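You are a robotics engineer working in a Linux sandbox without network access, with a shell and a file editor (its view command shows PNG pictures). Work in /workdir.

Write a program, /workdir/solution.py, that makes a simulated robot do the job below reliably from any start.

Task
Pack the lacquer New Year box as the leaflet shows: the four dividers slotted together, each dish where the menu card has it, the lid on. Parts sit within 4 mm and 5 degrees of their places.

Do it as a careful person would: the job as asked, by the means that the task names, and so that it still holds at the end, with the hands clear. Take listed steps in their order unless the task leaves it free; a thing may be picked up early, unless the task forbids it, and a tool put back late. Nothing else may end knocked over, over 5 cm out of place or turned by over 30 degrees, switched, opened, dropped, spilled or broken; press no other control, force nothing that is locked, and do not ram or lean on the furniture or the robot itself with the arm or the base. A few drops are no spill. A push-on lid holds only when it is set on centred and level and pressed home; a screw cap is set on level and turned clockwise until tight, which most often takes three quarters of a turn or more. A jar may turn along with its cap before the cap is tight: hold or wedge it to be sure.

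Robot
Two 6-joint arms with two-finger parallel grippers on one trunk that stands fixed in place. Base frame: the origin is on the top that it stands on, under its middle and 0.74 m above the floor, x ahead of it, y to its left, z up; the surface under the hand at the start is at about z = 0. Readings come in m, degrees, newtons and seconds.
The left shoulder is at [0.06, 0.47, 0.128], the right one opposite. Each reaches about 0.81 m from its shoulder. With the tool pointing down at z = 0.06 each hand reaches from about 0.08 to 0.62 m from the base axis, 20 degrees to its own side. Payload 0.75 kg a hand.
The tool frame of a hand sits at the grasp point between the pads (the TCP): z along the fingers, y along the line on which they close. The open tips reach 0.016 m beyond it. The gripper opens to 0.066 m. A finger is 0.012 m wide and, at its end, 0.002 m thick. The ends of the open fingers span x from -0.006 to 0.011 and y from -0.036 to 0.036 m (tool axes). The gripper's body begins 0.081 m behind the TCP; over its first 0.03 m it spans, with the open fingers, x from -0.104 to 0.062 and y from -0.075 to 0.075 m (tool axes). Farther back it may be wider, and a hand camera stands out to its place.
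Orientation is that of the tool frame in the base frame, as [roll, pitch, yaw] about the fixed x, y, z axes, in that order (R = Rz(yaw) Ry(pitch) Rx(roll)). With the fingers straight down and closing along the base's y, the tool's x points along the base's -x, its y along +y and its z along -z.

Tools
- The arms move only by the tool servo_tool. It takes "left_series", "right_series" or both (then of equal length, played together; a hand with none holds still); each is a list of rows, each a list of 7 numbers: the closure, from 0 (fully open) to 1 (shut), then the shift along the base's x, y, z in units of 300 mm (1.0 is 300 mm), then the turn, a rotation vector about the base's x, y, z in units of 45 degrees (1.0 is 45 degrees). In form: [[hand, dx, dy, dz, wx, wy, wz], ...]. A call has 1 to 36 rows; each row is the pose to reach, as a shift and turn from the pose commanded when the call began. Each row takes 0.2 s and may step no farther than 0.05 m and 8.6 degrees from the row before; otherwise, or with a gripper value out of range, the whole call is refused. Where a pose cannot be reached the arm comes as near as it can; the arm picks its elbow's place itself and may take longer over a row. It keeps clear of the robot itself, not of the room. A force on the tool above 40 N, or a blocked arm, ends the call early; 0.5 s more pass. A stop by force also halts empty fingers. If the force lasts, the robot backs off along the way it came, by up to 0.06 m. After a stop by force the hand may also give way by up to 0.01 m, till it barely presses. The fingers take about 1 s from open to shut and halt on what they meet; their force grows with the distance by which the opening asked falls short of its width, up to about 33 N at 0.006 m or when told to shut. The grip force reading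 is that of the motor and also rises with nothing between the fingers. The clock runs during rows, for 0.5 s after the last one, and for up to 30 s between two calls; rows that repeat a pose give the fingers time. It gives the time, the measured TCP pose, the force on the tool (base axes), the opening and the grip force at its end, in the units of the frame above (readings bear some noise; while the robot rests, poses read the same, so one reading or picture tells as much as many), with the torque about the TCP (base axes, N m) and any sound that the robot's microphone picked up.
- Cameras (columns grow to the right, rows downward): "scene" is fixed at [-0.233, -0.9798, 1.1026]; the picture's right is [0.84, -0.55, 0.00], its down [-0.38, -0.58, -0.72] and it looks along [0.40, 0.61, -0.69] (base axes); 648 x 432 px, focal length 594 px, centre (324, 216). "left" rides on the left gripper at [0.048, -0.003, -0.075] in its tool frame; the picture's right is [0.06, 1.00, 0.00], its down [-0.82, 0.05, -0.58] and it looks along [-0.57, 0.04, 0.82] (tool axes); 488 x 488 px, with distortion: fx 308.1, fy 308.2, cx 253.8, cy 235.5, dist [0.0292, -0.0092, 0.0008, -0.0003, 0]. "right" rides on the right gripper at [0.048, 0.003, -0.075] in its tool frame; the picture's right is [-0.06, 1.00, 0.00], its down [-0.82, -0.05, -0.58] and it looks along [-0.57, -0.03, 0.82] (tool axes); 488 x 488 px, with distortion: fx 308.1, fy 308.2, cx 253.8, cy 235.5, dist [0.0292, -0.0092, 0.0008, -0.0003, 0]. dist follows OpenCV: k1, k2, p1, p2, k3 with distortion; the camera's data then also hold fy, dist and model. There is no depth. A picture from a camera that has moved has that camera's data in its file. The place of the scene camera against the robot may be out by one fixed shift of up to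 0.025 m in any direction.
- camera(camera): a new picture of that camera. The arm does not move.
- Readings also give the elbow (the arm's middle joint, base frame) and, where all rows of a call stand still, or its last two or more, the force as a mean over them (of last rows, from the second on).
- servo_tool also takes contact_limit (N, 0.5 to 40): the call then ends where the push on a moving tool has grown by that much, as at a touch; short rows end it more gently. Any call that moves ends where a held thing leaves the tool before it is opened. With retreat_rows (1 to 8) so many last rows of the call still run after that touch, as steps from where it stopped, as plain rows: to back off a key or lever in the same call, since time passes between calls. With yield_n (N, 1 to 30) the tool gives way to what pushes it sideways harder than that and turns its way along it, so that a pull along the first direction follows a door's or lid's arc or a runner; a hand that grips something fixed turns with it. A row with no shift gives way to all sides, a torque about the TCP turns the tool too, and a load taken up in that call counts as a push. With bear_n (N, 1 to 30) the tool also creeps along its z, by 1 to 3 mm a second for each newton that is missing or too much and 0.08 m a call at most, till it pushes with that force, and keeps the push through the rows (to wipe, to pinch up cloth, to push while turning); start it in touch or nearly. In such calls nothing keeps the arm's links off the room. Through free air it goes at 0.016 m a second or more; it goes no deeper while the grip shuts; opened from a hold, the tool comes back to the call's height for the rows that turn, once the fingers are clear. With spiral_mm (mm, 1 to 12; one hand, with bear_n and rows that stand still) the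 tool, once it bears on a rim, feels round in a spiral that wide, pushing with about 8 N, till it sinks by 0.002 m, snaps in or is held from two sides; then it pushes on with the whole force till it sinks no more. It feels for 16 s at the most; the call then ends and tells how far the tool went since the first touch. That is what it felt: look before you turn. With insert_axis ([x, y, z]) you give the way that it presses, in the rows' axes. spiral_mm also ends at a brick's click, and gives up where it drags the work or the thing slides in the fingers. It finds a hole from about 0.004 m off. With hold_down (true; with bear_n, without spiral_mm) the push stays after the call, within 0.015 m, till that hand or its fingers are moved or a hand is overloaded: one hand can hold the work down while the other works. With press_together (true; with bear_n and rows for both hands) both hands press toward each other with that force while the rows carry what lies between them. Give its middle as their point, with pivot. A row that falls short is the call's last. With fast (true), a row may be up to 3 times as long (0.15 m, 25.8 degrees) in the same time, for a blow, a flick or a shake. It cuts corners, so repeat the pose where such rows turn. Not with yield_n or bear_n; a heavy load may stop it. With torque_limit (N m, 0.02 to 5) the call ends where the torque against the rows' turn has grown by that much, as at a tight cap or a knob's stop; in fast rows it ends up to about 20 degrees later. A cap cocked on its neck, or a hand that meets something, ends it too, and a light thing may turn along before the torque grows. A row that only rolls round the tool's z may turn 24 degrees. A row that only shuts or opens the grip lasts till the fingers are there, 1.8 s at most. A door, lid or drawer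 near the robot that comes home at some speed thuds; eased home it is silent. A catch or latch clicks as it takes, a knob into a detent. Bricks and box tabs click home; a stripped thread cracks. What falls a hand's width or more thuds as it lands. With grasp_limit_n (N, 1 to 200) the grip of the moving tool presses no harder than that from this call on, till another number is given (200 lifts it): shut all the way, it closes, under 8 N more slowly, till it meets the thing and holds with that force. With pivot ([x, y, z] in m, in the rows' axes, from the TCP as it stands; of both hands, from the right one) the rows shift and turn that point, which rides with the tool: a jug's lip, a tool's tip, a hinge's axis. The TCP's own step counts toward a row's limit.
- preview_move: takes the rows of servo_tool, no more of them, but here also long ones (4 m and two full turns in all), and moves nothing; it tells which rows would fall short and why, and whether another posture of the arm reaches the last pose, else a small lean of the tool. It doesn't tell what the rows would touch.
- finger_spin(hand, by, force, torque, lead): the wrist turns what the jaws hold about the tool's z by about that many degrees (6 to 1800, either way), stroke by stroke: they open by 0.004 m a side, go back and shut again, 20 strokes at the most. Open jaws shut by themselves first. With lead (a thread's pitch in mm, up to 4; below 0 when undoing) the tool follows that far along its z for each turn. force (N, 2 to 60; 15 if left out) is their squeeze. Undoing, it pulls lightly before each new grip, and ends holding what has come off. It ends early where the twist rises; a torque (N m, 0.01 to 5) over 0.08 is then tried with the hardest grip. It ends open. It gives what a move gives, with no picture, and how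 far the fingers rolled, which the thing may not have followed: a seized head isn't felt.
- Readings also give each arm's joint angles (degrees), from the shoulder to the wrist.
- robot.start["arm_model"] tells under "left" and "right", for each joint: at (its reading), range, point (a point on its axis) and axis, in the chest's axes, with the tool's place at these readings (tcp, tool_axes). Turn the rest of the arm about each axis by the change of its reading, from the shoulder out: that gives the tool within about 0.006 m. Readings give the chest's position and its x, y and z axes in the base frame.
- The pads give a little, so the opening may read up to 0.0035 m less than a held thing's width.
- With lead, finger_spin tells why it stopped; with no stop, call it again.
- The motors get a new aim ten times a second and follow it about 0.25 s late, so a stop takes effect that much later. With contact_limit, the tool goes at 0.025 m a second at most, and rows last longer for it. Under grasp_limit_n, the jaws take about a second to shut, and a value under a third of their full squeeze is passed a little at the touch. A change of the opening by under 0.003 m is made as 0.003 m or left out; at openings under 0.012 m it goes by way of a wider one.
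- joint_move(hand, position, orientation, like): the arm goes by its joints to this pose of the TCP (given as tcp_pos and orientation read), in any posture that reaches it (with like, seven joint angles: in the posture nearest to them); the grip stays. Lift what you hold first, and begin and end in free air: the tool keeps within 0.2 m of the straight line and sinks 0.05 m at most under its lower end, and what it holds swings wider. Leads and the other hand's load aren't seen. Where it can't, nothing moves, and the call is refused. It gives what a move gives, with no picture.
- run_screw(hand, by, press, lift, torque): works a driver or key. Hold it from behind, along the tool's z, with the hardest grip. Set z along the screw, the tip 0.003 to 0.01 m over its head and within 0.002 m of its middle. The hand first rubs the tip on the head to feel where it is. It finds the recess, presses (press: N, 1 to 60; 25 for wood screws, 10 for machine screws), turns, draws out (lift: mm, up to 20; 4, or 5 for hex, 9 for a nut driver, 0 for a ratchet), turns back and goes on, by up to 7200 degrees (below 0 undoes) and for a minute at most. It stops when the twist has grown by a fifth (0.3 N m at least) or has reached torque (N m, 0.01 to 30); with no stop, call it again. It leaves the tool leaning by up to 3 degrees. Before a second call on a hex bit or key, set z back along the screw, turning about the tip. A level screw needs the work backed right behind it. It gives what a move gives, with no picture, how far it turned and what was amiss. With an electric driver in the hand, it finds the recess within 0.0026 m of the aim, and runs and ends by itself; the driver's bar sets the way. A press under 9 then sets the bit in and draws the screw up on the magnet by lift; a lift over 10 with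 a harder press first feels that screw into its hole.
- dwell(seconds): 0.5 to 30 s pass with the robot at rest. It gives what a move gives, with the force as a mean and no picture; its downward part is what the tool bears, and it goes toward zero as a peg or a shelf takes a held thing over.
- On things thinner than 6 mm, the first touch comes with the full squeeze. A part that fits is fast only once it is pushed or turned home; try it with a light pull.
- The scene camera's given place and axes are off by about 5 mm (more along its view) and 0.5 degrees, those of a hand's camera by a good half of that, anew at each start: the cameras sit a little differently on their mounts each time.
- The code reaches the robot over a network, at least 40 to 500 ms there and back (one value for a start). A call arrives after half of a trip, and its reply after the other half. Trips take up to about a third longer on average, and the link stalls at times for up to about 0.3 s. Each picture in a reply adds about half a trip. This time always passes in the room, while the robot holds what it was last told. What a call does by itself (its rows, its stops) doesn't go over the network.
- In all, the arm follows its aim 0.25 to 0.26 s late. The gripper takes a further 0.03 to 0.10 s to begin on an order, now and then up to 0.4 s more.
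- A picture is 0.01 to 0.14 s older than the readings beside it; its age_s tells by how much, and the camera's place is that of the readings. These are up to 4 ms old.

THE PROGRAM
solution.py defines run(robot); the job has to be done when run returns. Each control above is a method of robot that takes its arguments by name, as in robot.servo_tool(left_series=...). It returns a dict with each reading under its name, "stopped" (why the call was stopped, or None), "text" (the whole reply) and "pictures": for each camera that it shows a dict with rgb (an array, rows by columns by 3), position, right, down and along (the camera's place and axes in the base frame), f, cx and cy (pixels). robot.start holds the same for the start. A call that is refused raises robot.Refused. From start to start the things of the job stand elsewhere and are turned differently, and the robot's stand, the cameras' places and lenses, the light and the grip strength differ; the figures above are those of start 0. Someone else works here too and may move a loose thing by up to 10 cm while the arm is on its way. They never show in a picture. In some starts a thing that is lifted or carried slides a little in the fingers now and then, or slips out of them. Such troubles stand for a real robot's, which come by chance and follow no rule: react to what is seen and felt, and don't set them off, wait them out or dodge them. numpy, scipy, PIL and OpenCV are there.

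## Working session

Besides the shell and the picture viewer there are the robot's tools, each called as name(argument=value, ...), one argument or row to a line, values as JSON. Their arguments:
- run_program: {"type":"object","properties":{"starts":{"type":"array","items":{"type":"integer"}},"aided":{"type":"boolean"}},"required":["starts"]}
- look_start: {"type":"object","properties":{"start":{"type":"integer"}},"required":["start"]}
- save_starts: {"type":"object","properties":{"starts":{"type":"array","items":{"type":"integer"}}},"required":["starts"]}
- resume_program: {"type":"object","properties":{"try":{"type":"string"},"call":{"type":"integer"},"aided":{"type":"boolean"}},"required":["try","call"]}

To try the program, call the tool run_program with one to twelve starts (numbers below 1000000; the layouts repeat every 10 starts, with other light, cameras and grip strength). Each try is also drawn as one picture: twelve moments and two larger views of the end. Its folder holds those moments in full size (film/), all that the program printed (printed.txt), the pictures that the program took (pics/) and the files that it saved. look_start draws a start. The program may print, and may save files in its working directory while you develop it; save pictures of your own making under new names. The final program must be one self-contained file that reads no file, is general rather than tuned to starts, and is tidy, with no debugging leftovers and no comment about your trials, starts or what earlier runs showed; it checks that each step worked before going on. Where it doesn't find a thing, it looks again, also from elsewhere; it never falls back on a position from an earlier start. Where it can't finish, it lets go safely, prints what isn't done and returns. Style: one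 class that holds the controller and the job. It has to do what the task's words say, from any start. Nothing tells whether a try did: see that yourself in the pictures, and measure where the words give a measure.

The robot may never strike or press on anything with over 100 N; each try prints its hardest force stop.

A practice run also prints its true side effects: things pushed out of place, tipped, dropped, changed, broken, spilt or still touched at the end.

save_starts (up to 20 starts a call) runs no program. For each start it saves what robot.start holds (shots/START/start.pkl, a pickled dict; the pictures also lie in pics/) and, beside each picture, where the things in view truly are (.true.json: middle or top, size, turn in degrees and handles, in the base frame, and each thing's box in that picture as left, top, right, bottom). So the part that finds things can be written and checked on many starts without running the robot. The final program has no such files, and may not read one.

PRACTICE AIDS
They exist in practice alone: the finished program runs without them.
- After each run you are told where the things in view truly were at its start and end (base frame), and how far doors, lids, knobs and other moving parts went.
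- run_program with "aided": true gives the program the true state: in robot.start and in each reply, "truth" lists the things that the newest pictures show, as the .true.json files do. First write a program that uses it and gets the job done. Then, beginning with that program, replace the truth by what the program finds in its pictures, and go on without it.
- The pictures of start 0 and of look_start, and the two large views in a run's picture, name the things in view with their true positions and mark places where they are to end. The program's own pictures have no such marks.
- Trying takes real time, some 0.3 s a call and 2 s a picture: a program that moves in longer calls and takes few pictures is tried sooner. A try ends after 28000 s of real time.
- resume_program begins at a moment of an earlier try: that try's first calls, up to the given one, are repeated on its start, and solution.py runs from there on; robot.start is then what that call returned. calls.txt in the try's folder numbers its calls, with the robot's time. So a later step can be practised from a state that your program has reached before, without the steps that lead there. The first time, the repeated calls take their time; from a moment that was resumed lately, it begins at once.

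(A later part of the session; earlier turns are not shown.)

View /workdir/v/sc_a.png

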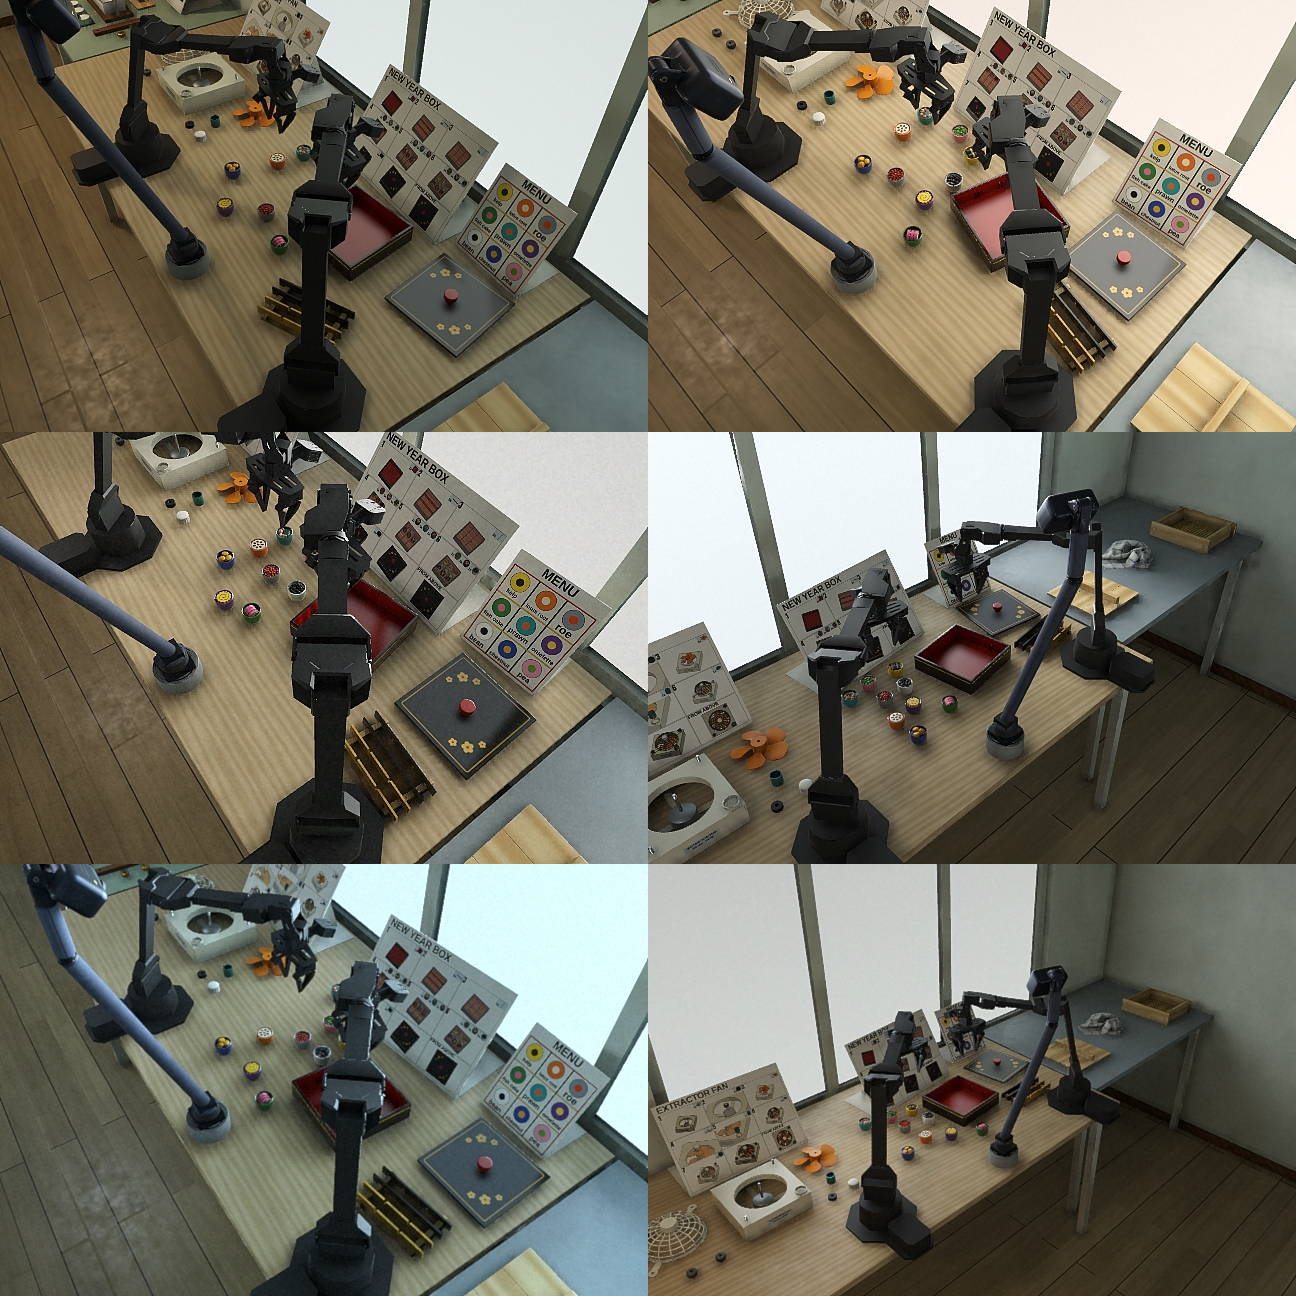

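View /workdir/v/sc_b.png

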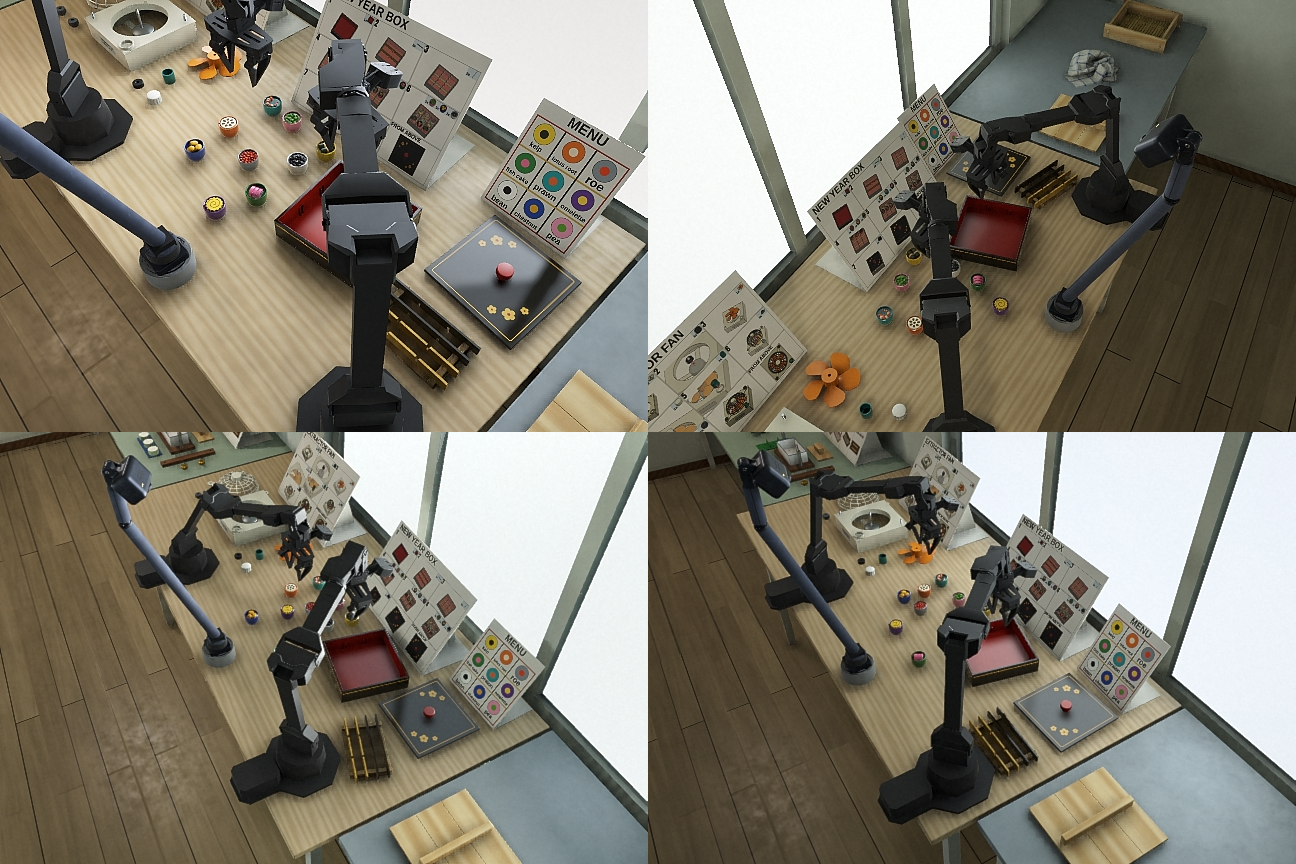

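View /workdir/v/sc_0.png

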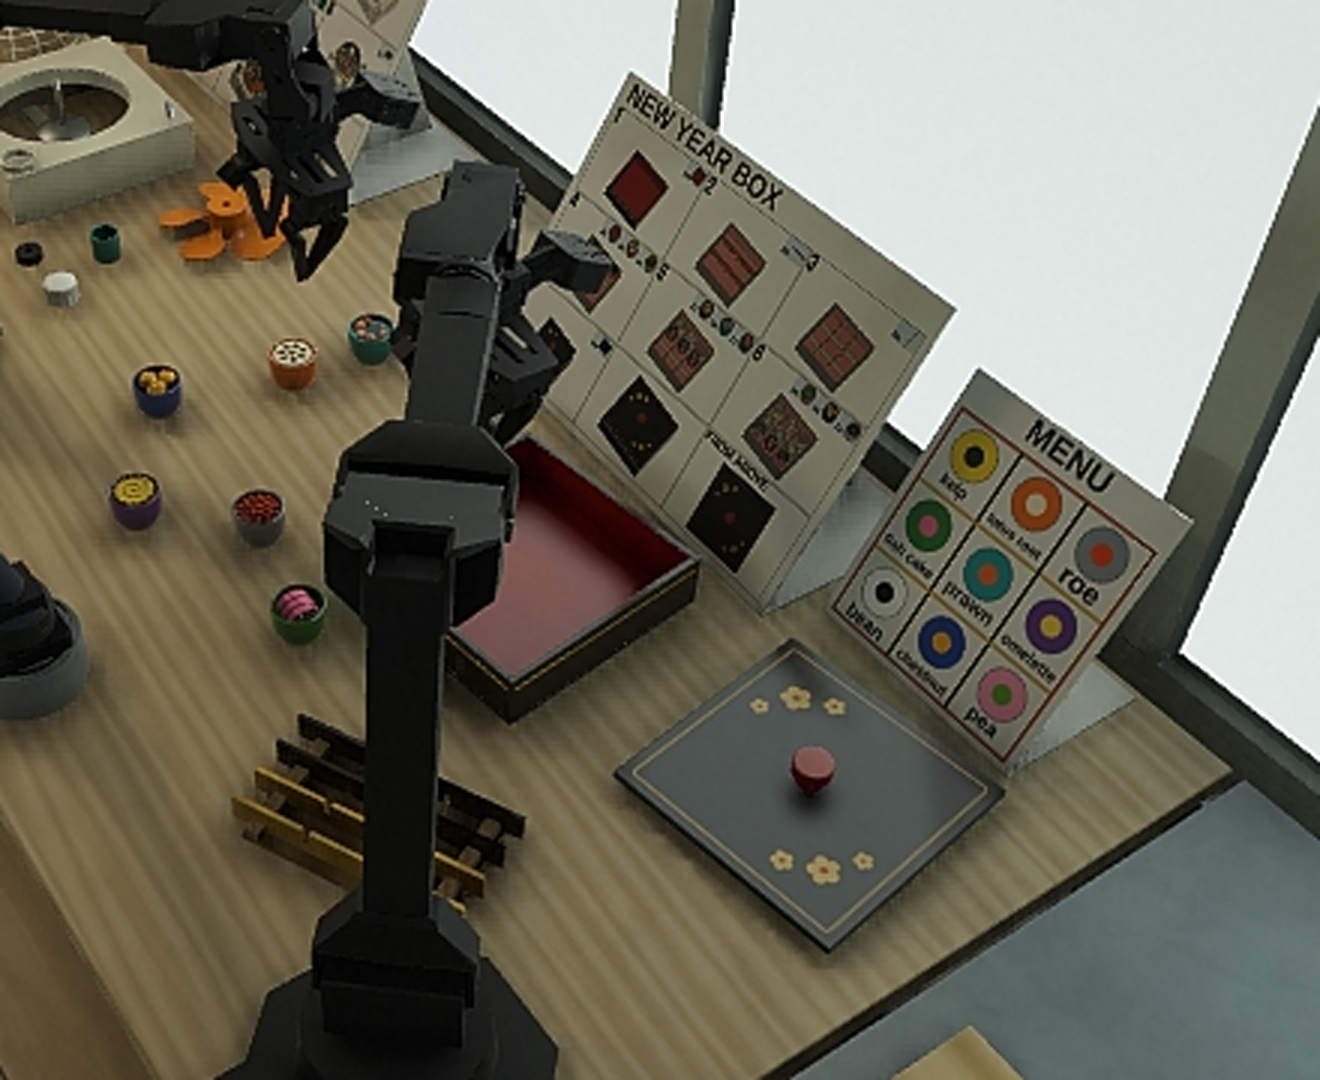

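```bash
cd /workdir; python3 -c "
import json,pickle
for i in range(20):
    T={}
    L=[]
    d=json.load(open(f'shots/{i}/pics/000_scene.true.json'))
    s=pickle.load(open(f'shots/{i}/start.pkl','rb'))
    print(i,'L',s['left_tcp_pos'],'R',s['right_tcp_pos'],'sh',s['arm_model']['left']['point'][0],s['arm_model']['right']['point'][0],'chest',s['chest position'],'cam',s['pictures']['scene']['position'],s['pictures']['scene']['f'], s['pictures']['right']['f'],s['pictures']['right']['cx'],s['pictures']['right']['cy'])
    print('    ',' '.join(f\"{t['name'].split()[-1][:3] if 'dish' not in t['name'] else t['name'][:4]}({t['centre'][0]:.3f},{t['centre'][1]:.3f},{t['foot_top_z'][0]:.3f},{t['yaw']:.0f})\" for t in d['things'] if 'dish' not in t['name']))
    if i<11: print('    ',' '.join(f\"{t['name'][:4]}({t['centre'][0]:.3f},{t['centre'][1]:.3f})\" for t in d['things'] if 'dish' in t['name']))
"
python3 -c "
import cv2, numpy as np
ims=[cv2.imread(f'shots/{i}/pics/000_right.png')[::-1,::-1] for i in range(6)]
cv2.imwrite('v/r_a.png',np.vstack([np.hstack(ims[0:3]),np.hstack(ims[3:6])]))
"
```

```text
0 L [0.3313, 0.1259, 0.2198] R [0.3262, -0.1391, 0.22] sh [0.06, 0.47, -0.048] [0.06, -0.47, -0.048] chest [-0.0001, -0.0001, 0.1278] cam [-0.233  -0.9798  1.1026] 593.5 308.1 253.8 235.5
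     box(0.390,-0.140,0.000,-83) div(0.118,-0.308,0.005,-63) div(0.172,-0.281,0.005,-63) div(0.145,-0.294,0.005,-63) div(0.199,-0.267,0.005,-63) lid(0.454,-0.435,0.000,-81) rac(0.158,-0.288,0.000,-63)
     bean(0.351,0.030) ches(0.243,0.242) pea (0.482,0.114) fish(0.210,-0.080) praw(0.453,0.201) omel(0.158,0.117) kelp(0.430,0.027) lotu(0.370,0.208) roe (0.239,0.039)
1 L [0.3391, 0.1026, 0.2194] R [0.3224, -0.1468, 0.2194] sh [0.06, 0.47, -0.048] [0.06, -0.47, -0.048] chest [-0.0001, 0.0001, 0.1281] cam [-0.2868 -0.666   1.2216] 593.5 308.1 253.8 235.5
     box(0.357,-0.151,0.000,-108) div(0.203,-0.424,0.005,-102) div(0.262,-0.437,0.005,-102) div(0.233,-0.430,0.005,-102) div(0.291,-0.443,0.005,-102) lid(0.457,-0.421,0.000,-93) lea(0.617,0.009,0.000,-93)
     bean(0.340,0.022) ches(0.215,0.229) pea (0.467,0.127) fish(0.156,-0.027) praw(0.447,0.241) omel(0.248,0.032) kelp(0.435,0.050) lotu(0.362,0.242) roe (0.247,0.137)
2 L [0.3397, 0.0997, 0.2193] R [0.329, -0.1304, 0.2197] sh [0.06, 0.47, -0.048] [0.06, -0.47, -0.048] chest [0.0, 0.0, 0.1279] cam [-0.0467 -0.613   0.9309] 477.2 308.1 253.8 235.5
     box(0.387,-0.134,0.000,-78) div(0.188,-0.426,0.005,-95) div(0.248,-0.431,0.005,-95) div(0.218,-0.429,0.005,-95) div(0.278,-0.434,0.005,-95) lid(0.445,-0.441,0.000,-89) lea(0.641,-0.054,0.000,-91)
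     bean(0.340,0.034) ches(0.250,0.229) pea (0.448,0.120) fish(0.213,0.040) praw(0.423,0.214) omel(0.180,0.113) kelp(0.480,0.041) lotu(0.341,0.214) roe (0.318,0.118)
3 L [0.3335, 0.1188, 0.2195] R [0.359, -0.2145, 0.2203] sh [0.06, 0.47, -0.048] [0.06, -0.47, -0.048] chest [0.0001, 0.0001, 0.1279] cam [-0.7393  0.8128  1.1527] 593.5 308.1 253.8 235.5
     box(0.329,-0.163,0.000,-80) div(0.194,-0.443,0.005,-81) div(0.254,-0.434,0.005,-81) div(0.283,-0.429,0.005,-81) lid(0.450,-0.441,0.000,-98) lea(0.603,0.039,0.000,-82) rac(0.239,-0.436,0.000,-81)
     bean(0.354,0.048) ches(0.173,0.148) pea (0.436,0.117) fish(0.204,0.008) praw(0.421,0.193) omel(0.272,0.084) kelp(0.433,0.020) lotu(0.256,0.156) roe (0.347,0.125)
4 L [0.3292, 0.1305, 0.2194] R [0.3263, -0.1381, 0.2194] sh [0.06, 0.47, -0.048] [0.06, -0.47, -0.048] chest [-0.0002, 0.0001, 0.128] cam [-0.2444 -0.8864  1.1733] 593.5 308.1 253.8 235.5
     box(0.320,-0.134,0.000,-93) div(0.194,-0.446,0.005,-81) div(0.253,-0.437,0.005,-81) div(0.224,-0.442,0.005,-81) div(0.283,-0.433,0.005,-81) lid(0.460,-0.458,0.000,-88) lea(0.622,-0.049,0.000,-84)
     bean(0.347,0.031) ches(0.146,0.208) pea (0.433,0.117) fish(0.142,-0.018) praw(0.527,0.218) omel(0.166,0.084) kelp(0.430,0.037) lotu(0.256,0.178) roe (0.334,0.108)
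5 L [0.3304, 0.1285, 0.263] R [0.3247, -0.1417, 0.2482] sh [0.06, 0.47, -0.048] [0.06, -0.47, -0.048] chest [-0.0, -0.0, 0.1279] cam [-1.0687  1.1967  1.2996] 593.5 308.1 253.8 235.5
     box(0.343,-0.124,0.000,-84) div(0.177,-0.374,0.005,-87) div(0.236,-0.371,0.005,-87) div(0.206,-0.372,0.005,-87) div(0.266,-0.369,0.005,-87) lid(0.451,-0.441,0.000,-80) lea(0.612,-0.029,0.000,-83)
     bean(0.340,0.043) ches(0.231,0.231) pea (0.443,0.139) fish(0.154,-0.052) praw(0.473,0.235) omel(0.210,0.049) kelp(0.425,0.054) lotu(0.260,0.127) roe (0.360,0.142)
6 L [0.3218, 0.1486, 0.2196] R [0.3215, -0.1479, 0.2203] sh [0.06, 0.47, -0.048] [0.06, -0.47, -0.048] chest [0.0003, -0.0001, 0.1278] cam [-0.147  -0.6079  0.9155] 535.0 308.1 253.8 235.5
     box(0.324,-0.166,0.000,-81) div(0.209,-0.421,0.005,-88) div(0.269,-0.420,0.005,-88) div(0.239,-0.421,0.005,-88) div(0.299,-0.419,0.005,-88) lid(0.460,-0.452,0.000,-93) lea(0.597,0.010,0.000,-86)
     bean(0.354,0.030) ches(0.208,0.219) pea (0.432,0.141) fish(0.230,0.019) praw(0.432,0.217) omel(0.144,0.049) kelp(0.426,0.016) lotu(0.309,0.229) roe (0.279,0.111)
7 L [0.3393, 0.1028, 0.2194] R [0.3228, -0.1467, 0.2203] sh [0.06, 0.47, -0.048] [0.06, -0.47, -0.048] chest [0.0, -0.0, 0.1282] cam [-0.2295  0.8789  1.432 ] 593.5 308.1 253.8 235.5
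     box(0.310,-0.148,0.000,-76) div(0.209,-0.410,0.005,-109) div(0.266,-0.430,0.005,-109) div(0.238,-0.420,0.005,-109) div(0.294,-0.440,0.005,-109) lid(0.460,-0.415,0.000,-91) lea(0.609,-0.009,0.000,-91) rac(0.252,-0.425,0.000,-109)
     bean(0.342,0.023) pea (0.442,0.136) fish(0.253,0.029) praw(0.421,0.249) omel(0.160,0.068) kelp(0.463,0.041) lotu(0.333,0.234) roe (0.343,0.140)
8 L [0.2897, 0.0187, 0.2181] R [0.3015, -0.2909, 0.3259] sh [0.06, 0.47, -0.048] [0.06, -0.47, -0.048] chest [0.0001, 0.0, 0.128] cam [-0.2747 -1.257   1.4441] 593.5 308.1 253.8 235.5
     box(0.380,-0.263,0.000,-102) div(0.194,-0.506,0.005,-110) div(0.251,-0.526,0.005,-110) div(0.223,-0.516,0.005,-110) div(0.279,-0.536,0.005,-110) lid(0.452,-0.510,0.000,-90) nut(0.237,0.350,0.000,-90) lea(0.625,-0.163,0.000,-92)
     bean(0.359,-0.053) ches(0.152,0.095) pea (0.438,0.021) praw(0.430,0.143) omel(0.269,0.061) kelp(0.444,-0.069) lotu(0.325,0.154) roe (0.347,0.036)
9 L [0.3225, 0.1477, 0.2698] R [0.3658, -0.2027, 0.2203] sh [0.06, 0.47, -0.048] [0.06, -0.47, -0.048] chest [-0.0002, -0.0001, 0.1278] cam [-0.3466 -1.2611  1.3131] 593.5 308.1 253.8 235.5
     box(0.392,-0.146,0.000,-103) div(0.182,-0.447,0.005,-91) div(0.242,-0.448,0.005,-91) div(0.212,-0.447,0.005,-91) div(0.272,-0.448,0.005,-91) lid(0.442,-0.446,0.000,-87) lea(0.640,-0.063,0.000,-88)
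     bean(0.337,0.029) ches(0.273,0.242) pea (0.427,0.133) fish(0.175,-0.057) praw(0.427,0.257) omel(0.180,0.114) kelp(0.470,0.038) lotu(0.348,0.235) roe (0.292,0.158)
10 L [0.3262, 0.1386, 0.2493] R [0.327, -0.1378, 0.2533] sh [0.06, 0.47, -0.048] [0.06, -0.47, -0.048] chest [0.0001, 0.0001, 0.128] cam [0.0375 0.4652 0.9279] 501.2 308.1 253.8 235.5
     box(0.390,-0.140,0.000,-83) div(0.118,-0.308,0.005,-63) div(0.172,-0.281,0.005,-63) div(0.145,-0.294,0.005,-63) div(0.199,-0.267,0.005,-63) lid(0.454,-0.435,0.000,-81) rac(0.158,-0.288,0.000,-63)
     bean(0.351,0.030) ches(0.243,0.242) pea (0.482,0.114) fish(0.210,-0.080) praw(0.453,0.201) omel(0.158,0.117) kelp(0.430,0.027) lotu(0.370,0.208) roe (0.239,0.039)
11 L [0.3182, 0.1557, 0.2203] R [0.3298, -0.1291, 0.2571] sh [0.06, 0.47, -0.048] [0.06, -0.47, -0.048] chest [0.0001, 0.0, 0.1283] cam [ 0.0173 -0.0017  1.0842] 399.7 308.1 253.8 235.5
     box(0.357,-0.151,0.000,-108) div(0.203,-0.424,0.005,-102) div(0.262,-0.437,0.005,-102) div(0.233,-0.430,0.005,-102) div(0.291,-0.443,0.005,-102) lid(0.457,-0.420,0.000,-93) lea(0.617,0.009,0.000,-93)
12 L [0.3216, 0.1488, 0.2199] R [0.3331, -0.1197, 0.2195] sh [0.06, 0.47, -0.048] [0.06, -0.47, -0.048] chest [-0.0001, 0.0002, 0.128] cam [-0.4298 -1.201   1.2957] 593.5 308.1 253.8 235.5
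     box(0.387,-0.134,0.000,-78) div(0.188,-0.426,0.005,-95) div(0.248,-0.431,0.005,-95) div(0.218,-0.429,0.005,-95) div(0.278,-0.434,0.005,-95) lid(0.445,-0.441,0.000,-89) lea(0.641,-0.054,0.000,-91)
13 L [0.3451, 0.0797, 0.2189] R [0.3902, -0.2566, 0.2202] sh [0.06, 0.47, -0.048] [0.06, -0.47, -0.048] chest [-0.0001, 0.0, 0.1279] cam [ 0.0818 -0.1973  1.121 ] 515.8 308.1 253.8 235.5
     box(0.329,-0.163,0.000,-80) div(0.194,-0.443,0.005,-81) div(0.253,-0.434,0.005,-81) div(0.224,-0.438,0.005,-81) div(0.283,-0.429,0.005,-81) lid(0.450,-0.441,0.000,-98) lea(0.603,0.038,0.000,-82)
14 L [0.3382, 0.1061, 0.2633] R [0.3265, -0.1377, 0.2197] sh [0.06, 0.47, -0.048] [0.06, -0.47, -0.048] chest [0.0002, -0.0001, 0.1281] cam [-0.1497 -0.5759  0.9685] 520.7 308.1 253.8 235.5
     box(0.320,-0.134,0.000,-93) div(0.194,-0.446,0.005,-81) div(0.253,-0.437,0.005,-81) div(0.224,-0.442,0.005,-81) div(0.283,-0.433,0.005,-81) lid(0.460,-0.458,0.000,-88) lea(0.622,-0.049,0.000,-84)
15 L [0.3308, 0.1264, 0.2479] R [0.3256, -0.14, 0.2417] sh [0.06, 0.47, -0.048] [0.06, -0.47, -0.048] chest [-0.0001, -0.0001, 0.1281] cam [-0.9467  1.264   1.356 ] 593.5 308.1 253.8 235.5
     box(0.343,-0.124,0.000,-84) div(0.177,-0.374,0.005,-87) div(0.237,-0.370,0.005,-87) div(0.207,-0.372,0.005,-87) div(0.267,-0.369,0.005,-87) lid(0.451,-0.441,0.000,-80) lea(0.612,-0.029,0.000,-83)
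16 L [0.3361, 0.1127, 0.2193] R [0.3286, -0.1321, 0.2198] sh [0.06, 0.47, -0.048] [0.06, -0.47, -0.048] chest [-0.0001, 0.0, 0.128] cam [ 0.0946 -0.9726  0.6416] 541.3 308.1 253.8 235.5
     box(0.324,-0.166,0.000,-81) div(0.209,-0.421,0.005,-88) div(0.269,-0.420,0.005,-88) div(0.239,-0.421,0.005,-88) div(0.299,-0.419,0.005,-88) lid(0.460,-0.452,0.000,-93) lea(0.597,0.010,0.000,-86)
17 L [0.3304, 0.1283, 0.2199] R [0.3192, -0.1546, 0.2582] sh [0.06, 0.47, -0.048] [0.06, -0.47, -0.048] chest [-0.0, -0.0, 0.1281] cam [-0.2752 -0.6721  1.2012] 593.5 308.1 253.8 235.5
     box(0.310,-0.148,0.000,-76) div(0.209,-0.410,0.005,-109) div(0.266,-0.430,0.005,-109) div(0.238,-0.420,0.005,-109) div(0.294,-0.439,0.005,-109) lid(0.460,-0.415,0.000,-90) lea(0.609,-0.008,0.000,-91)
18 L [0.2896, 0.018, 0.2184] R [0.3885, -0.335, 0.2467] sh [0.06, 0.47, -0.048] [0.06, -0.47, -0.048] chest [-0.0, 0.0001, 0.128] cam [-0.3569 -1.1814  0.8426] 593.5 308.1 253.8 235.5
     box(0.380,-0.263,0.000,-102) div(0.195,-0.506,0.005,-110) div(0.251,-0.526,0.005,-110) div(0.223,-0.516,0.005,-110) div(0.279,-0.536,0.005,-110) lid(0.452,-0.510,0.000,-90) lea(0.625,-0.163,0.000,-92)
19 L [0.3351, 0.1147, 0.2191] R [0.3365, -0.11, 0.2198] sh [0.06, 0.47, -0.048] [0.06, -0.47, -0.048] chest [0.0001, 0.0002, 0.128] cam [-0.0486 -0.6362  0.939 ] 470.2 308.1 253.8 235.5
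     box(0.392,-0.146,0.000,-103) div(0.182,-0.447,0.005,-91) div(0.242,-0.448,0.005,-91) div(0.212,-0.447,0.005,-91) div(0.272,-0.448,0.005,-91) lid(0.442,-0.446,0.000,-87) lea(0.640,-0.063,0.000,-88)
```

View /workdir/v/r_a.png

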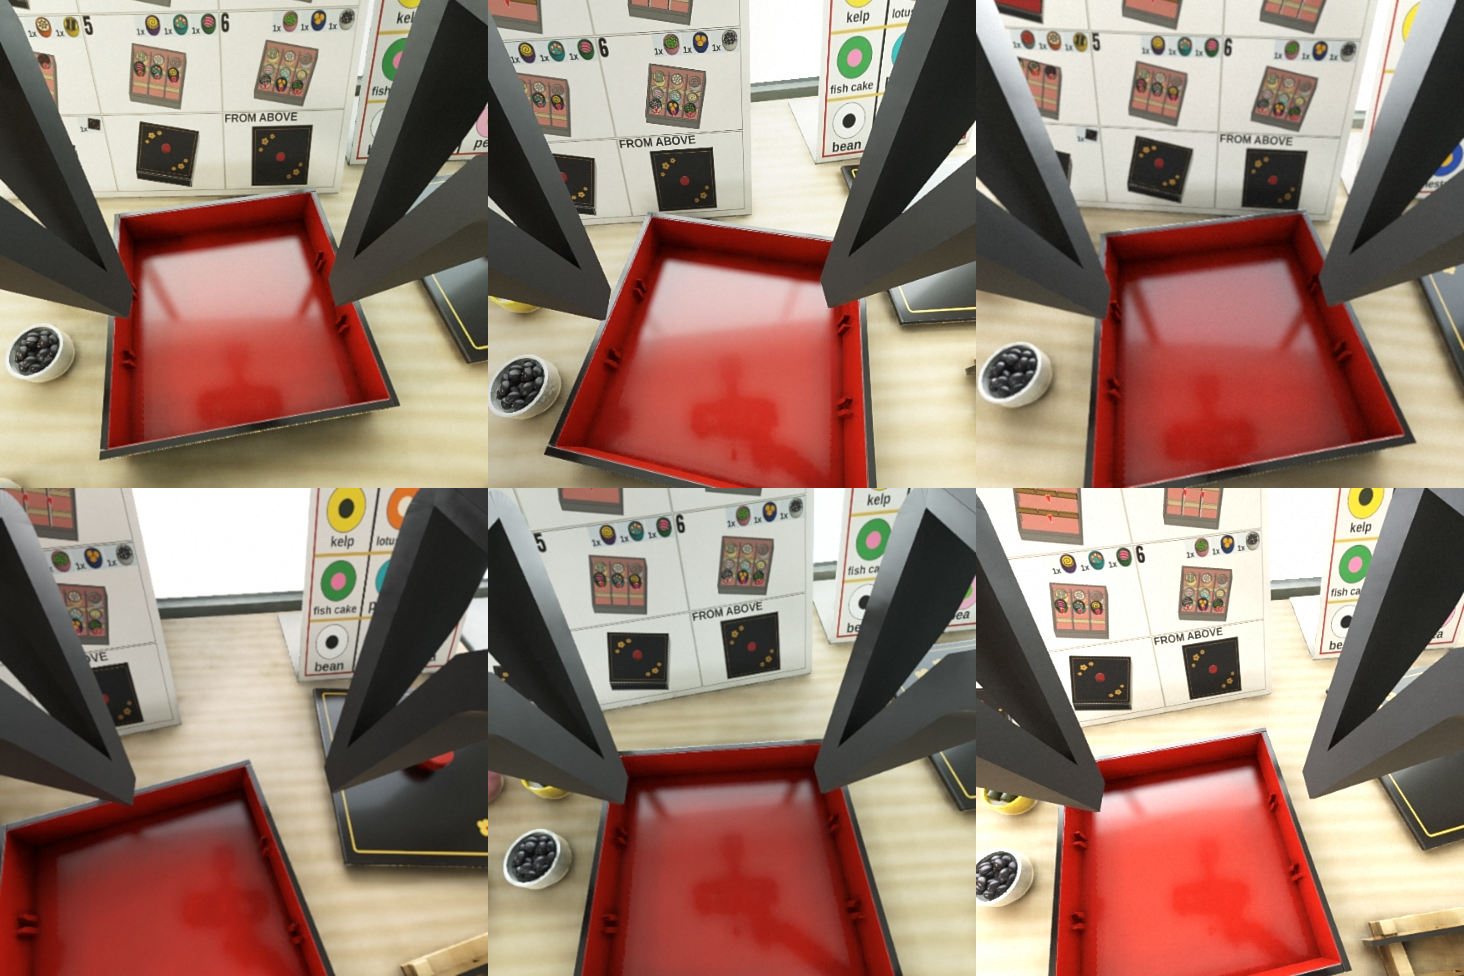

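View /workdir/runs/002_start1/pics/000_scene.png

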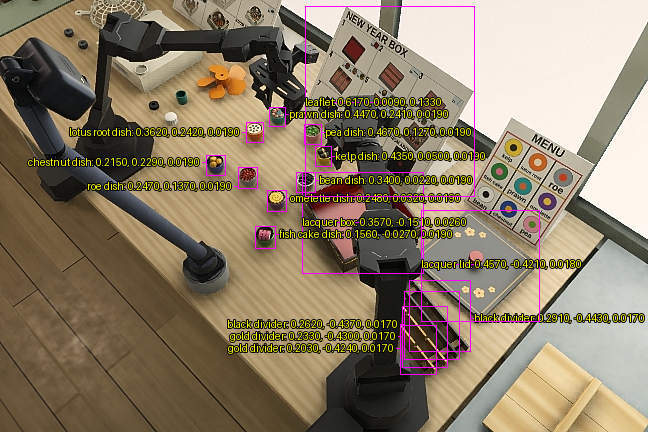

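```bash
cd /workdir; cat > solution.py <<'EOF'
import numpy as np, pickle, os, time
from scipy.spatial.transform import Rotation as Rot

def Rof(o): return Rot.from_euler('xyz', o, degrees=True)
def down(yaw=0, pitch=0, roll=0):
    return Rot.from_euler('z', yaw, degrees=True)*Rot.from_euler('y', pitch, degrees=True)*Rot.from_euler('x', roll, degrees=True)*Rot.from_euler('y',180,degrees=True)

class B:
    def __init__(s, robot):
        s.r=robot; s.last=robot.start
        s.cmd={h:[np.array(s.last[h+'_tcp_pos']), Rof(s.last[h+'_orientation'])] for h in ('left','right')}
        s.g={'left':0,'right':0}
        s.log=[]
    def move(s,h,p,R=None,g=None,**kw):
        p0,R0=s.cmd[h]; p=np.array(p,float); R=R0 if R is None else R
        if g is not None: s.g[h]=g
        rv=(R*R0.inv()).as_rotvec(degrees=True)
        n=int(max(1,np.ceil(np.linalg.norm(p-p0)/0.03),np.ceil(np.linalg.norm(rv)/7)))
        rows=[[s.g[h],*((p-p0)*k/n/0.3),*(rv*k/n/45)] for k in range(1,n+1)]
        rows+= [rows[-1]]*2
        rows=[[float(v) for v in r] for r in rows]
        o=s.r.servo_tool(**{h+'_series':rows},**kw)
        s.cmd[h]=[p,R]; s.last=o
        print('cmd',h,p.round(4),'err mm',((np.array(o[h+'_tcp_pos'])-p)*1000).round(1),'rot',(Rof(o[h+'_orientation'])*R.inv()).as_rotvec(degrees=True).round(2),o['stopped'],list(o['pictures']),o[h+'_force'],o['time'])
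        return o
    def pic(s,c):
        o=s.r.camera(camera=c); s.log.append((c,o,s.last)); return o

def run(robot):
    print(os.getcwd(), os.listdir('.'), os.path.exists('/workdir/solution.py'), [m for m in dir(robot) if not m.startswith('_')])
    b=B(robot)
    T={t['name']:t for t in robot.start['truth']}
    box=np.array(T['lacquer box']['centre'])
    o=b.move('right',[0.36,-0.1,0.22],down(0,-25))
    print(o['text']); print([k for k in o])
    o=b.pic('right'); print(o['text']); print([k for k in o])
    b.move('right',[0.42,-0.05,0.22],down(0,-45)); b.pic('right')
    b.move('right',[box[0]-0.03,box[1],0.17],down(0,25)); b.pic('right')
    b.move('right',[box[0]-0.03,box[1],0.10],down(90,0)); b.pic('right')
    b.move('right',[box[0],box[1]+0.03,0.07],down(90,0)); b.pic('right')
    b.move('right',[box[0],box[1],0.10],down(90,0),g=0.95); b.pic('right')
    b.move('right',[box[0],box[1],0.20],down(0,0),g=0)
    b.move('right',[0.38,-0.43,0.18],down(0,0),g=0); b.pic('right')
    b.move('right',[0.38,-0.43,0.18],down(0,-25),g=0); b.pic('right')
    b.move('right',[0.23,-0.43,0.15],down(0,20),g=0); b.pic('right')
    b.move('right',[0.23,-0.43,0.08],down(0,0),g=0); b.pic('right')
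    b.move('right',[0.23,-0.45,0.14],down(80,0),g=0); b.pic('right')
    b.move('right',[0.23,-0.43,0.06],down(80,0),g=0); b.pic('right')
    b.move('right',[0.23,-0.43,0.2],down(0,0),g=0)
    b.move('left',[0.3,0.15,0.25],down(0,25)); b.pic('left')
    b.move('left',[0.25,0.135,0.07],down(0,0)); b.pic('left')
    b.move('left',[0.3,0.15,0.25],down(0,0))
    b.pic('scene')
    pickle.dump(b.log,open('log.pkl','wb'))
EOF
```

```text
(no output)
```

run_program(
  starts=[1],
  aided=true,
)

```text
start 1: the program ran to its end; ended at 44 s after 32 calls; force stops 0; side effects: none; picture: runs/003_start1/film.png
truly, at the start (base frame, m): lacquer box middle [0.357, -0.151, 0.026], turned -108.0 degrees; gold divider middle [0.203, -0.424, 0.017], turned -102.0 degrees; black divider middle [0.262, -0.437, 0.017], turned -102.0 degrees; gold divider middle [0.233, -0.43, 0.017], turned -102.0 degrees; black divider middle [0.291, -0.443, 0.017], turned -102.0 degrees; bean dish middle [0.34, 0.022, 0.019], turned -88.0 degrees; chestnut dish middle [0.215, 0.229, 0.019], turned -71.0 degrees; pea dish middle [0.467, 0.127, 0.019], turned 6.0 degrees; fish cake dish middle [0.156, -0.027, 0.019], turned 37.0 degrees; prawn dish middle [0.447, 0.241, 0.019], turned 54.0 degrees; omelette dish middle [0.248, 0.032, 0.019], turned 76.0 degrees; kelp dish middle [0.435, 0.05, 0.019], turned 158.0 degrees; lotus root dish middle [0.362, 0.242, 0.019], turned 165.0 degrees; roe dish middle [0.247, 0.137, 0.019], turned -111.0 degrees; lacquer lid middle [0.457, -0.421, 0.018], turned -93.0 degrees; leaflet middle [0.617, 0.009, 0.133], turned -93.0 degrees
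truly, at the end (base frame, m): lacquer box middle [0.357, -0.151, 0.026], turned -108.0 degrees; gold divider middle [0.203, -0.424, 0.017], turned -102.0 degrees; black divider middle [0.262, -0.437, 0.017], turned -102.0 degrees; gold divider middle [0.233, -0.43, 0.017], turned -102.0 degrees; black divider middle [0.291, -0.443, 0.017], turned -102.0 degrees; bean dish middle [0.34, 0.022, 0.019], turned -88.0 degrees; chestnut dish middle [0.215, 0.229, 0.019], turned -71.0 degrees; pea dish middle [0.467, 0.127, 0.019], turned 6.0 degrees; fish cake dish middle [0.156, -0.027, 0.019], turned 37.0 degrees; prawn dish middle [0.447, 0.241, 0.019], turned 54.0 degrees; omelette dish middle [0.248, 0.032, 0.019], turned 76.0 degrees; kelp dish middle [0.435, 0.05, 0.019], turned 158.0 degrees; lotus root dish middle [0.362, 0.242, 0.019], turned 165.0 degrees; roe dish middle [0.247, 0.137, 0.019], turned -111.0 degrees; lacquer lid middle [0.457, -0.421, 0.018], turned -93.0 degrees; divider rack middle [0.247, -0.434, 0.008], turned -102.0 degrees
er_force: 0.0
right_joint angles: [59.7, 12.8, 0.0, 77.2, -21.8, 77.1, 61.8]
right_elbow: [0.1228, -0.3629, 0.4071]
right joints allow a turn about the tool's z of: [110.0, -230.0]
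chest position: [-0.0001, 0.0001, 0.1281]
chest axes: [[1.0, 0.0, 0.0], [0.0, 1.0, 0.0], [0.0, 0.0, 1.0]]
['stopped', 'text', 'time', 'left_tcp_pos', 'left_orientation', 'left_force', 'left_mean force', 'left_ft_torque', 'left_width', 'left_gripper_force', 'left_joint angles', 'left_elbow', 'right_tcp_pos', 'right_orientation', 'right_force', 'right_mean force', 'right_ft_torque', 'right_width', 'right_gripper_force', 'right_joint angles', 'right_elbow', "right joints allow a turn about the tool's z of", 'chest position', 'chest axes', 'truth', 'pictures']
taken
['stopped', 'text', 'taken', 'truth', 'pictures']
cmd right [ 0.42 -0.05  0.22] err mm [-0.8 -3.1 -0.8] rot [-0.57  0.3   0.44] None [] [-2.7, -4.6, -1.5] 3.6
cmd right [ 0.327 -0.151  0.17 ] err mm [0.1 1.  6.5] rot [ 0.55 -1.2  -0.15] None [] [-0.3, 0.6, 1.3] 7.0
cmd right [ 0.327 -0.151  0.1  ] err mm [-0.5 -2.  -6.5] rot [-1.1   2.3  -0.22] None [] [2.6, 3.2, 0.4] 11.0
cmd right [ 0.357 -0.121  0.07 ] err mm [-5.6 -3.4  1.3] rot [-0.4   1.7  -0.01] None [] [-4.2, -4.1, -0.6] 12.6
cmd right [ 0.357 -0.151  0.1  ] err mm [-2.2  0.  -9.5] rot [-0.6   2.3   0.09] None [] [3.1, 3.4, -0.3] 14.7
cmd right [ 0.357 -0.151  0.2  ] err mm [  0.4  -0.6 -11.7] rot [-1.1   1.1   0.11] None [] [-0.5, -0.1, -2.4] 18.5
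cmd right [ 0.38 -0.43  0.18] err mm [ 0.8  0.4 -0.6] rot [0.4 1.1 0.1] None [] [3.9, 1.1, 1.6] 21.5
cmd right [ 0.38 -0.43  0.18] err mm [ 0.5 -0.7  1. ] rot [0.82 1.   0.37] None [] [4.6, 0.9, 1.8] 23.5
cmd right [ 0.23 -0.43  0.15] err mm [ 0.9 -1.3  8.7] rot [ 0.75 -1.   -0.17] None [] [0.5, -0.3, 1.8] 26.1
cmd right [ 0.23 -0.43  0.08] err mm [-1.4 -0.6  6.2] rot [ 0.8  0.2 -0.1] None [] [3.1, 0.3, 0.6] 27.9
cmd right [ 0.23 -0.45  0.14] err mm [-3.4 -0.8  1.7] rot [0.68 2.11 0.01] None [] [-0.5, -0.9, -2.8] 31.4
cmd right [ 0.23 -0.43  0.06] err mm [ 0.  -1.7  9.4] rot [0.61 0.6  0.3 ] None [] [-0.2, -0.1, 2.5] 33.2
cmd right [ 0.23 -0.43  0.2 ] err mm [-1.7 -1.   0.5] rot [0.7 0.7 0.5] None [] [0.1, 0.0, -2.1] 36.8
cmd left [0.3  0.15 0.25] err mm [ 2.3 -3.2 -6.4] rot [0.72 0.7  0.26] None [] [2.3, -1.8, -0.6] 38.6
cmd left [0.25  0.135 0.07 ] err mm [-0.8  2.7 -0.8] rot [0.4 0.2 0.2] None [] [2.5, -3.7, 0.4] 41.2
cmd left [0.3  0.15 0.25] err mm [-1.1  0.5  0.7] rot [0.1 0.1 0.1] None [] [-2.3, 3.1, -3.0] 43.8
```

```bash
cd /workdir; ls runs/003_start1 runs/003_start1/pics; head -40 runs/003_start1/printed.txt; head -12 runs/003_start1/calls.txt | cut -c1-200
cat > mont.py <<'EOF'
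import sys,cv2,numpy as np
def mont(files,out,cols=3,scale=1,flip=True,label=True):
    ims=[]
    for f in files:
        im=cv2.imread(f) if isinstance(f,str) else f
        if flip and im.shape[0]==im.shape[1]: im=im[::-1,::-1].copy()
        if scale!=1: im=cv2.resize(im,None,fx=scale,fy=scale,interpolation=cv2.INTER_CUBIC if scale>1 else cv2.INTER_AREA)
        if label and isinstance(f,str): cv2.putText(im,f.split('/')[-1][:-4],(3,14),0,0.45,(255,0,255),1)
        ims.append(im)
    H=max(i.shape[0] for i in ims);W=max(i.shape[1] for i in ims)
    rows=(len(ims)+cols-1)//cols
    M=np.zeros((rows*H,cols*W,3),np.uint8)
    for k,i in enumerate(ims): M[k//cols*H:k//cols*H+i.shape[0],k%cols*W:k%cols*W+i.shape[1]]=i
    cv2.imwrite(out,M)
if __name__=='__main__':
    mont(sys.argv[4:],sys.argv[1],int(sys.argv[2]),float(sys.argv[3]))
EOF
F=(runs/003_start1/pics/*.png); echo ${F[@]}
```

```text
runs/003_start1:
calls.txt
film
film.png
log.pkl
pics
printed.txt
solution.py

runs/003_start1/pics:
000_left.json
000_left.png
000_right.json
000_right.png
000_scene.json
000_scene.png
002_right.json
002_right.png
004_right.json
004_right.png
007_right.json
007_right.png
009_right.json
009_right.png
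012_right.json
012_right.png
014_right.json
014_right.png
018_right.json
018_right.png
020_right.json
020_right.png
023_right.json
023_right.png
025_right.json
025_right.png
028_right.json
028_right.png
030_right.json
030_right.png
034_left.json
034_left.png
036_left.json
036_left.png
039_scene.json
039_scene.png
/workdir/runs/003_start1 ['.link', 'solution.py', 'printed.txt', 'pics'] True ['Refused', 'start']
cmd right [ 0.36 -0.1   0.22] err mm [-0.9 -1.5  7. ] rot [ 0.36 -0.2   0.47] None [] [0.0, -0.3, 1.9] 1.8
time: 1.8
left_tcp_pos: [0.3392, 0.1027, 0.2194]
left_orientation: [179.3, -0.4, 180.0]
left_force: [0.1, -0.7, 0.2]
left_mean force: [0.27, -0.34, 0.26]
left_ft_torque: [0.06, 0.03, -0.02]
left_width: 0.066
left_gripper_force: 0.1
left_joint angles: [52.8, 21.7, 0.0, 61.8, -0.1, 97.4, 52.7]
left_elbow: [0.1609, 0.338, 0.3851]
right_tcp_pos: [0.3591, -0.1015, 0.227]
right_orientation: [179.6, 25.2, -179.7]
right_force: [0.0, -0.3, 1.9]
right_mean force: [0.67, 0.69, 2.27]
right_ft_torque: [-0.07, 0.11, -0.03]
right_width: 0.066
right_gripper_force: 0.0
right_joint angles: [59.7, 12.8, 0.0, 77.2, -21.8, 77.1, 61.8]
right_elbow: [0.1228, -0.3629, 0.4071]
right joints allow a turn about the tool's z of: [110.0, -230.0]
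chest position: [-0.0001, 0.0001, 0.1281]
chest axes: [[1.0, 0.0, 0.0], [0.0, 1.0, 0.0], [0.0, 0.0, 1.0]]
['stopped', 'text', 'time', 'left_tcp_pos', 'left_orientation', 'left_force', 'left_mean force', 'left_ft_torque', 'left_width', 'left_gripper_force', 'left_joint angles', 'left_elbow', 'right_tcp_pos', 'right_orientation', 'right_force', 'right_mean force', 'right_ft_torque', 'right_width', 'right_gripper_force', 'right_joint angles', 'right_elbow', "right joints allow a turn about the tool's z of", 'chest position', 'chest axes', 'truth', 'pictures']
taken
['stopped', 'text', 'taken', 'truth', 'pictures']
cmd right [ 0.42 -0.05  0.22] err mm [-0.8 -3.1 -0.8] rot [-0.57  0.3   0.44] None [] [-2.7, -4.6, -1.5] 3.6
cmd right [ 0.327 -0.151  0.17 ] err mm [0.1 1.  6.5] rot [ 0.55 -1.2  -0.15] None [] [-0.3, 0.6, 1.3] 7.0
cmd right [ 0.327 -0.151  0.1  ] err mm [-0.5 -2.  -6.5] rot [-1.1   2.3  -0.22] None [] [2.6, 3.2, 0.4] 11.0
cmd right [ 0.357 -0.121  0.07 ] err mm [-5.6 -3.4  1.3] rot [-0.4   1.7  -0.01] None [] [-4.2, -4.1, -0.6] 12.6
cmd right [ 0.357 -0.151  0.1  ] err mm [-2.2  0.  -9.5] rot [-0.6   2.3   0.09] None [] [3.1, 3.4, -0.3] 14.7
cmd right [ 0.357 -0.151  0.2  ] err mm [  0.4  -0.6 -11.7] rot [-1.1   1.1   0.11] None [] [-0.5, -0.1, -2.4] 18.5
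cmd right [ 0.38 -0.43  0.18] err mm [ 0.8  0.4 -0.6] rot [0.4 1.1 0.1] None [] [3.9, 1.1, 1.6] 21.5
cmd right [ 0.38 -0.43  0.18] err mm [ 0.5 -0.7  1. ] rot [0.82 1.   0.37] None [] [4.6, 0.9, 1.8] 23.5
cmd right [ 0.23 -0.43  0.15] err mm [ 0.9 -1.3  8.7] rot [ 0.75 -1.   -0.17] None [] [0.5, -0.3, 1.8] 26.1
cmd right [ 0.23 -0.43  0.08] err mm [-1.4 -0.6  6.2] rot [ 0.8  0.2 -0.1] None [] [3.1, 0.3, 0.6] 27.9
cmd right [ 0.23 -0.45  0.14] err mm [-3.4 -0.8  1.7] rot [0.68 2.11 0.01] None [] [-0.5, -0.9, -2.8] 31.4
cmd right [ 0.23 -0.43  0.06] err mm [ 0.  -1.7  9.4] rot [0.61 0.6  0.3 ] None [] [-0.2, -0.1, 2.5] 33.2
cmd right [ 0.23 -0.43  0.2 ] err mm [-1.7 -1.   0.5] rot [0.7 0.7 0.5] None [] [0.1, 0.0, -2.1] 36.8
1 1.8 s servo_tool
2 1.9 s camera
3 3.6 s servo_tool
4 3.7 s camera
5 7.0 s servo_tool
6 7.1 s camera
7 11.0 s servo_tool
8 11.1 s camera
9 12.6 s servo_tool
10 12.7 s camera
11 14.7 s servo_tool
12 14.8 s camera
runs/003_start1/pics/000_left.png runs/003_start1/pics/000_right.png runs/003_start1/pics/000_scene.png runs/003_start1/pics/002_right.png runs/003_start1/pics/004_right.png runs/003_start1/pics/007_right.png runs/003_start1/pics/009_right.png runs/003_start1/pics/012_right.png runs/003_start1/pics/014_right.png runs/003_start1/pics/018_right.png runs/003_start1/pics/020_right.png runs/003_start1/pics/023_right.png runs/003_start1/pics/025_right.png runs/003_start1/pics/028_right.png runs/003_start1/pics/030_right.png runs/003_start1/pics/034_left.png runs/003_start1/pics/036_left.png runs/003_start1/pics/039_scene.png
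```

```bash
cd /workdir; P=runs/003_start1/pics; python3 mont.py v/a.png 2 1.6 $P/002_right.png $P/004_right.png $P/007_right.png $P/009_right.png;  python3 mont.py v/b.png 3 1 $P/012_right.png $P/014_right.png $P/018_right.png $P/020_right.png $P/034_left.png $P/036_left.png; python3 mont.py v/c.png 2 1.6 $P/023_right.png $P/025_right.png $P/028_right.png $P/030_right.png
```

```text
(no output)
```

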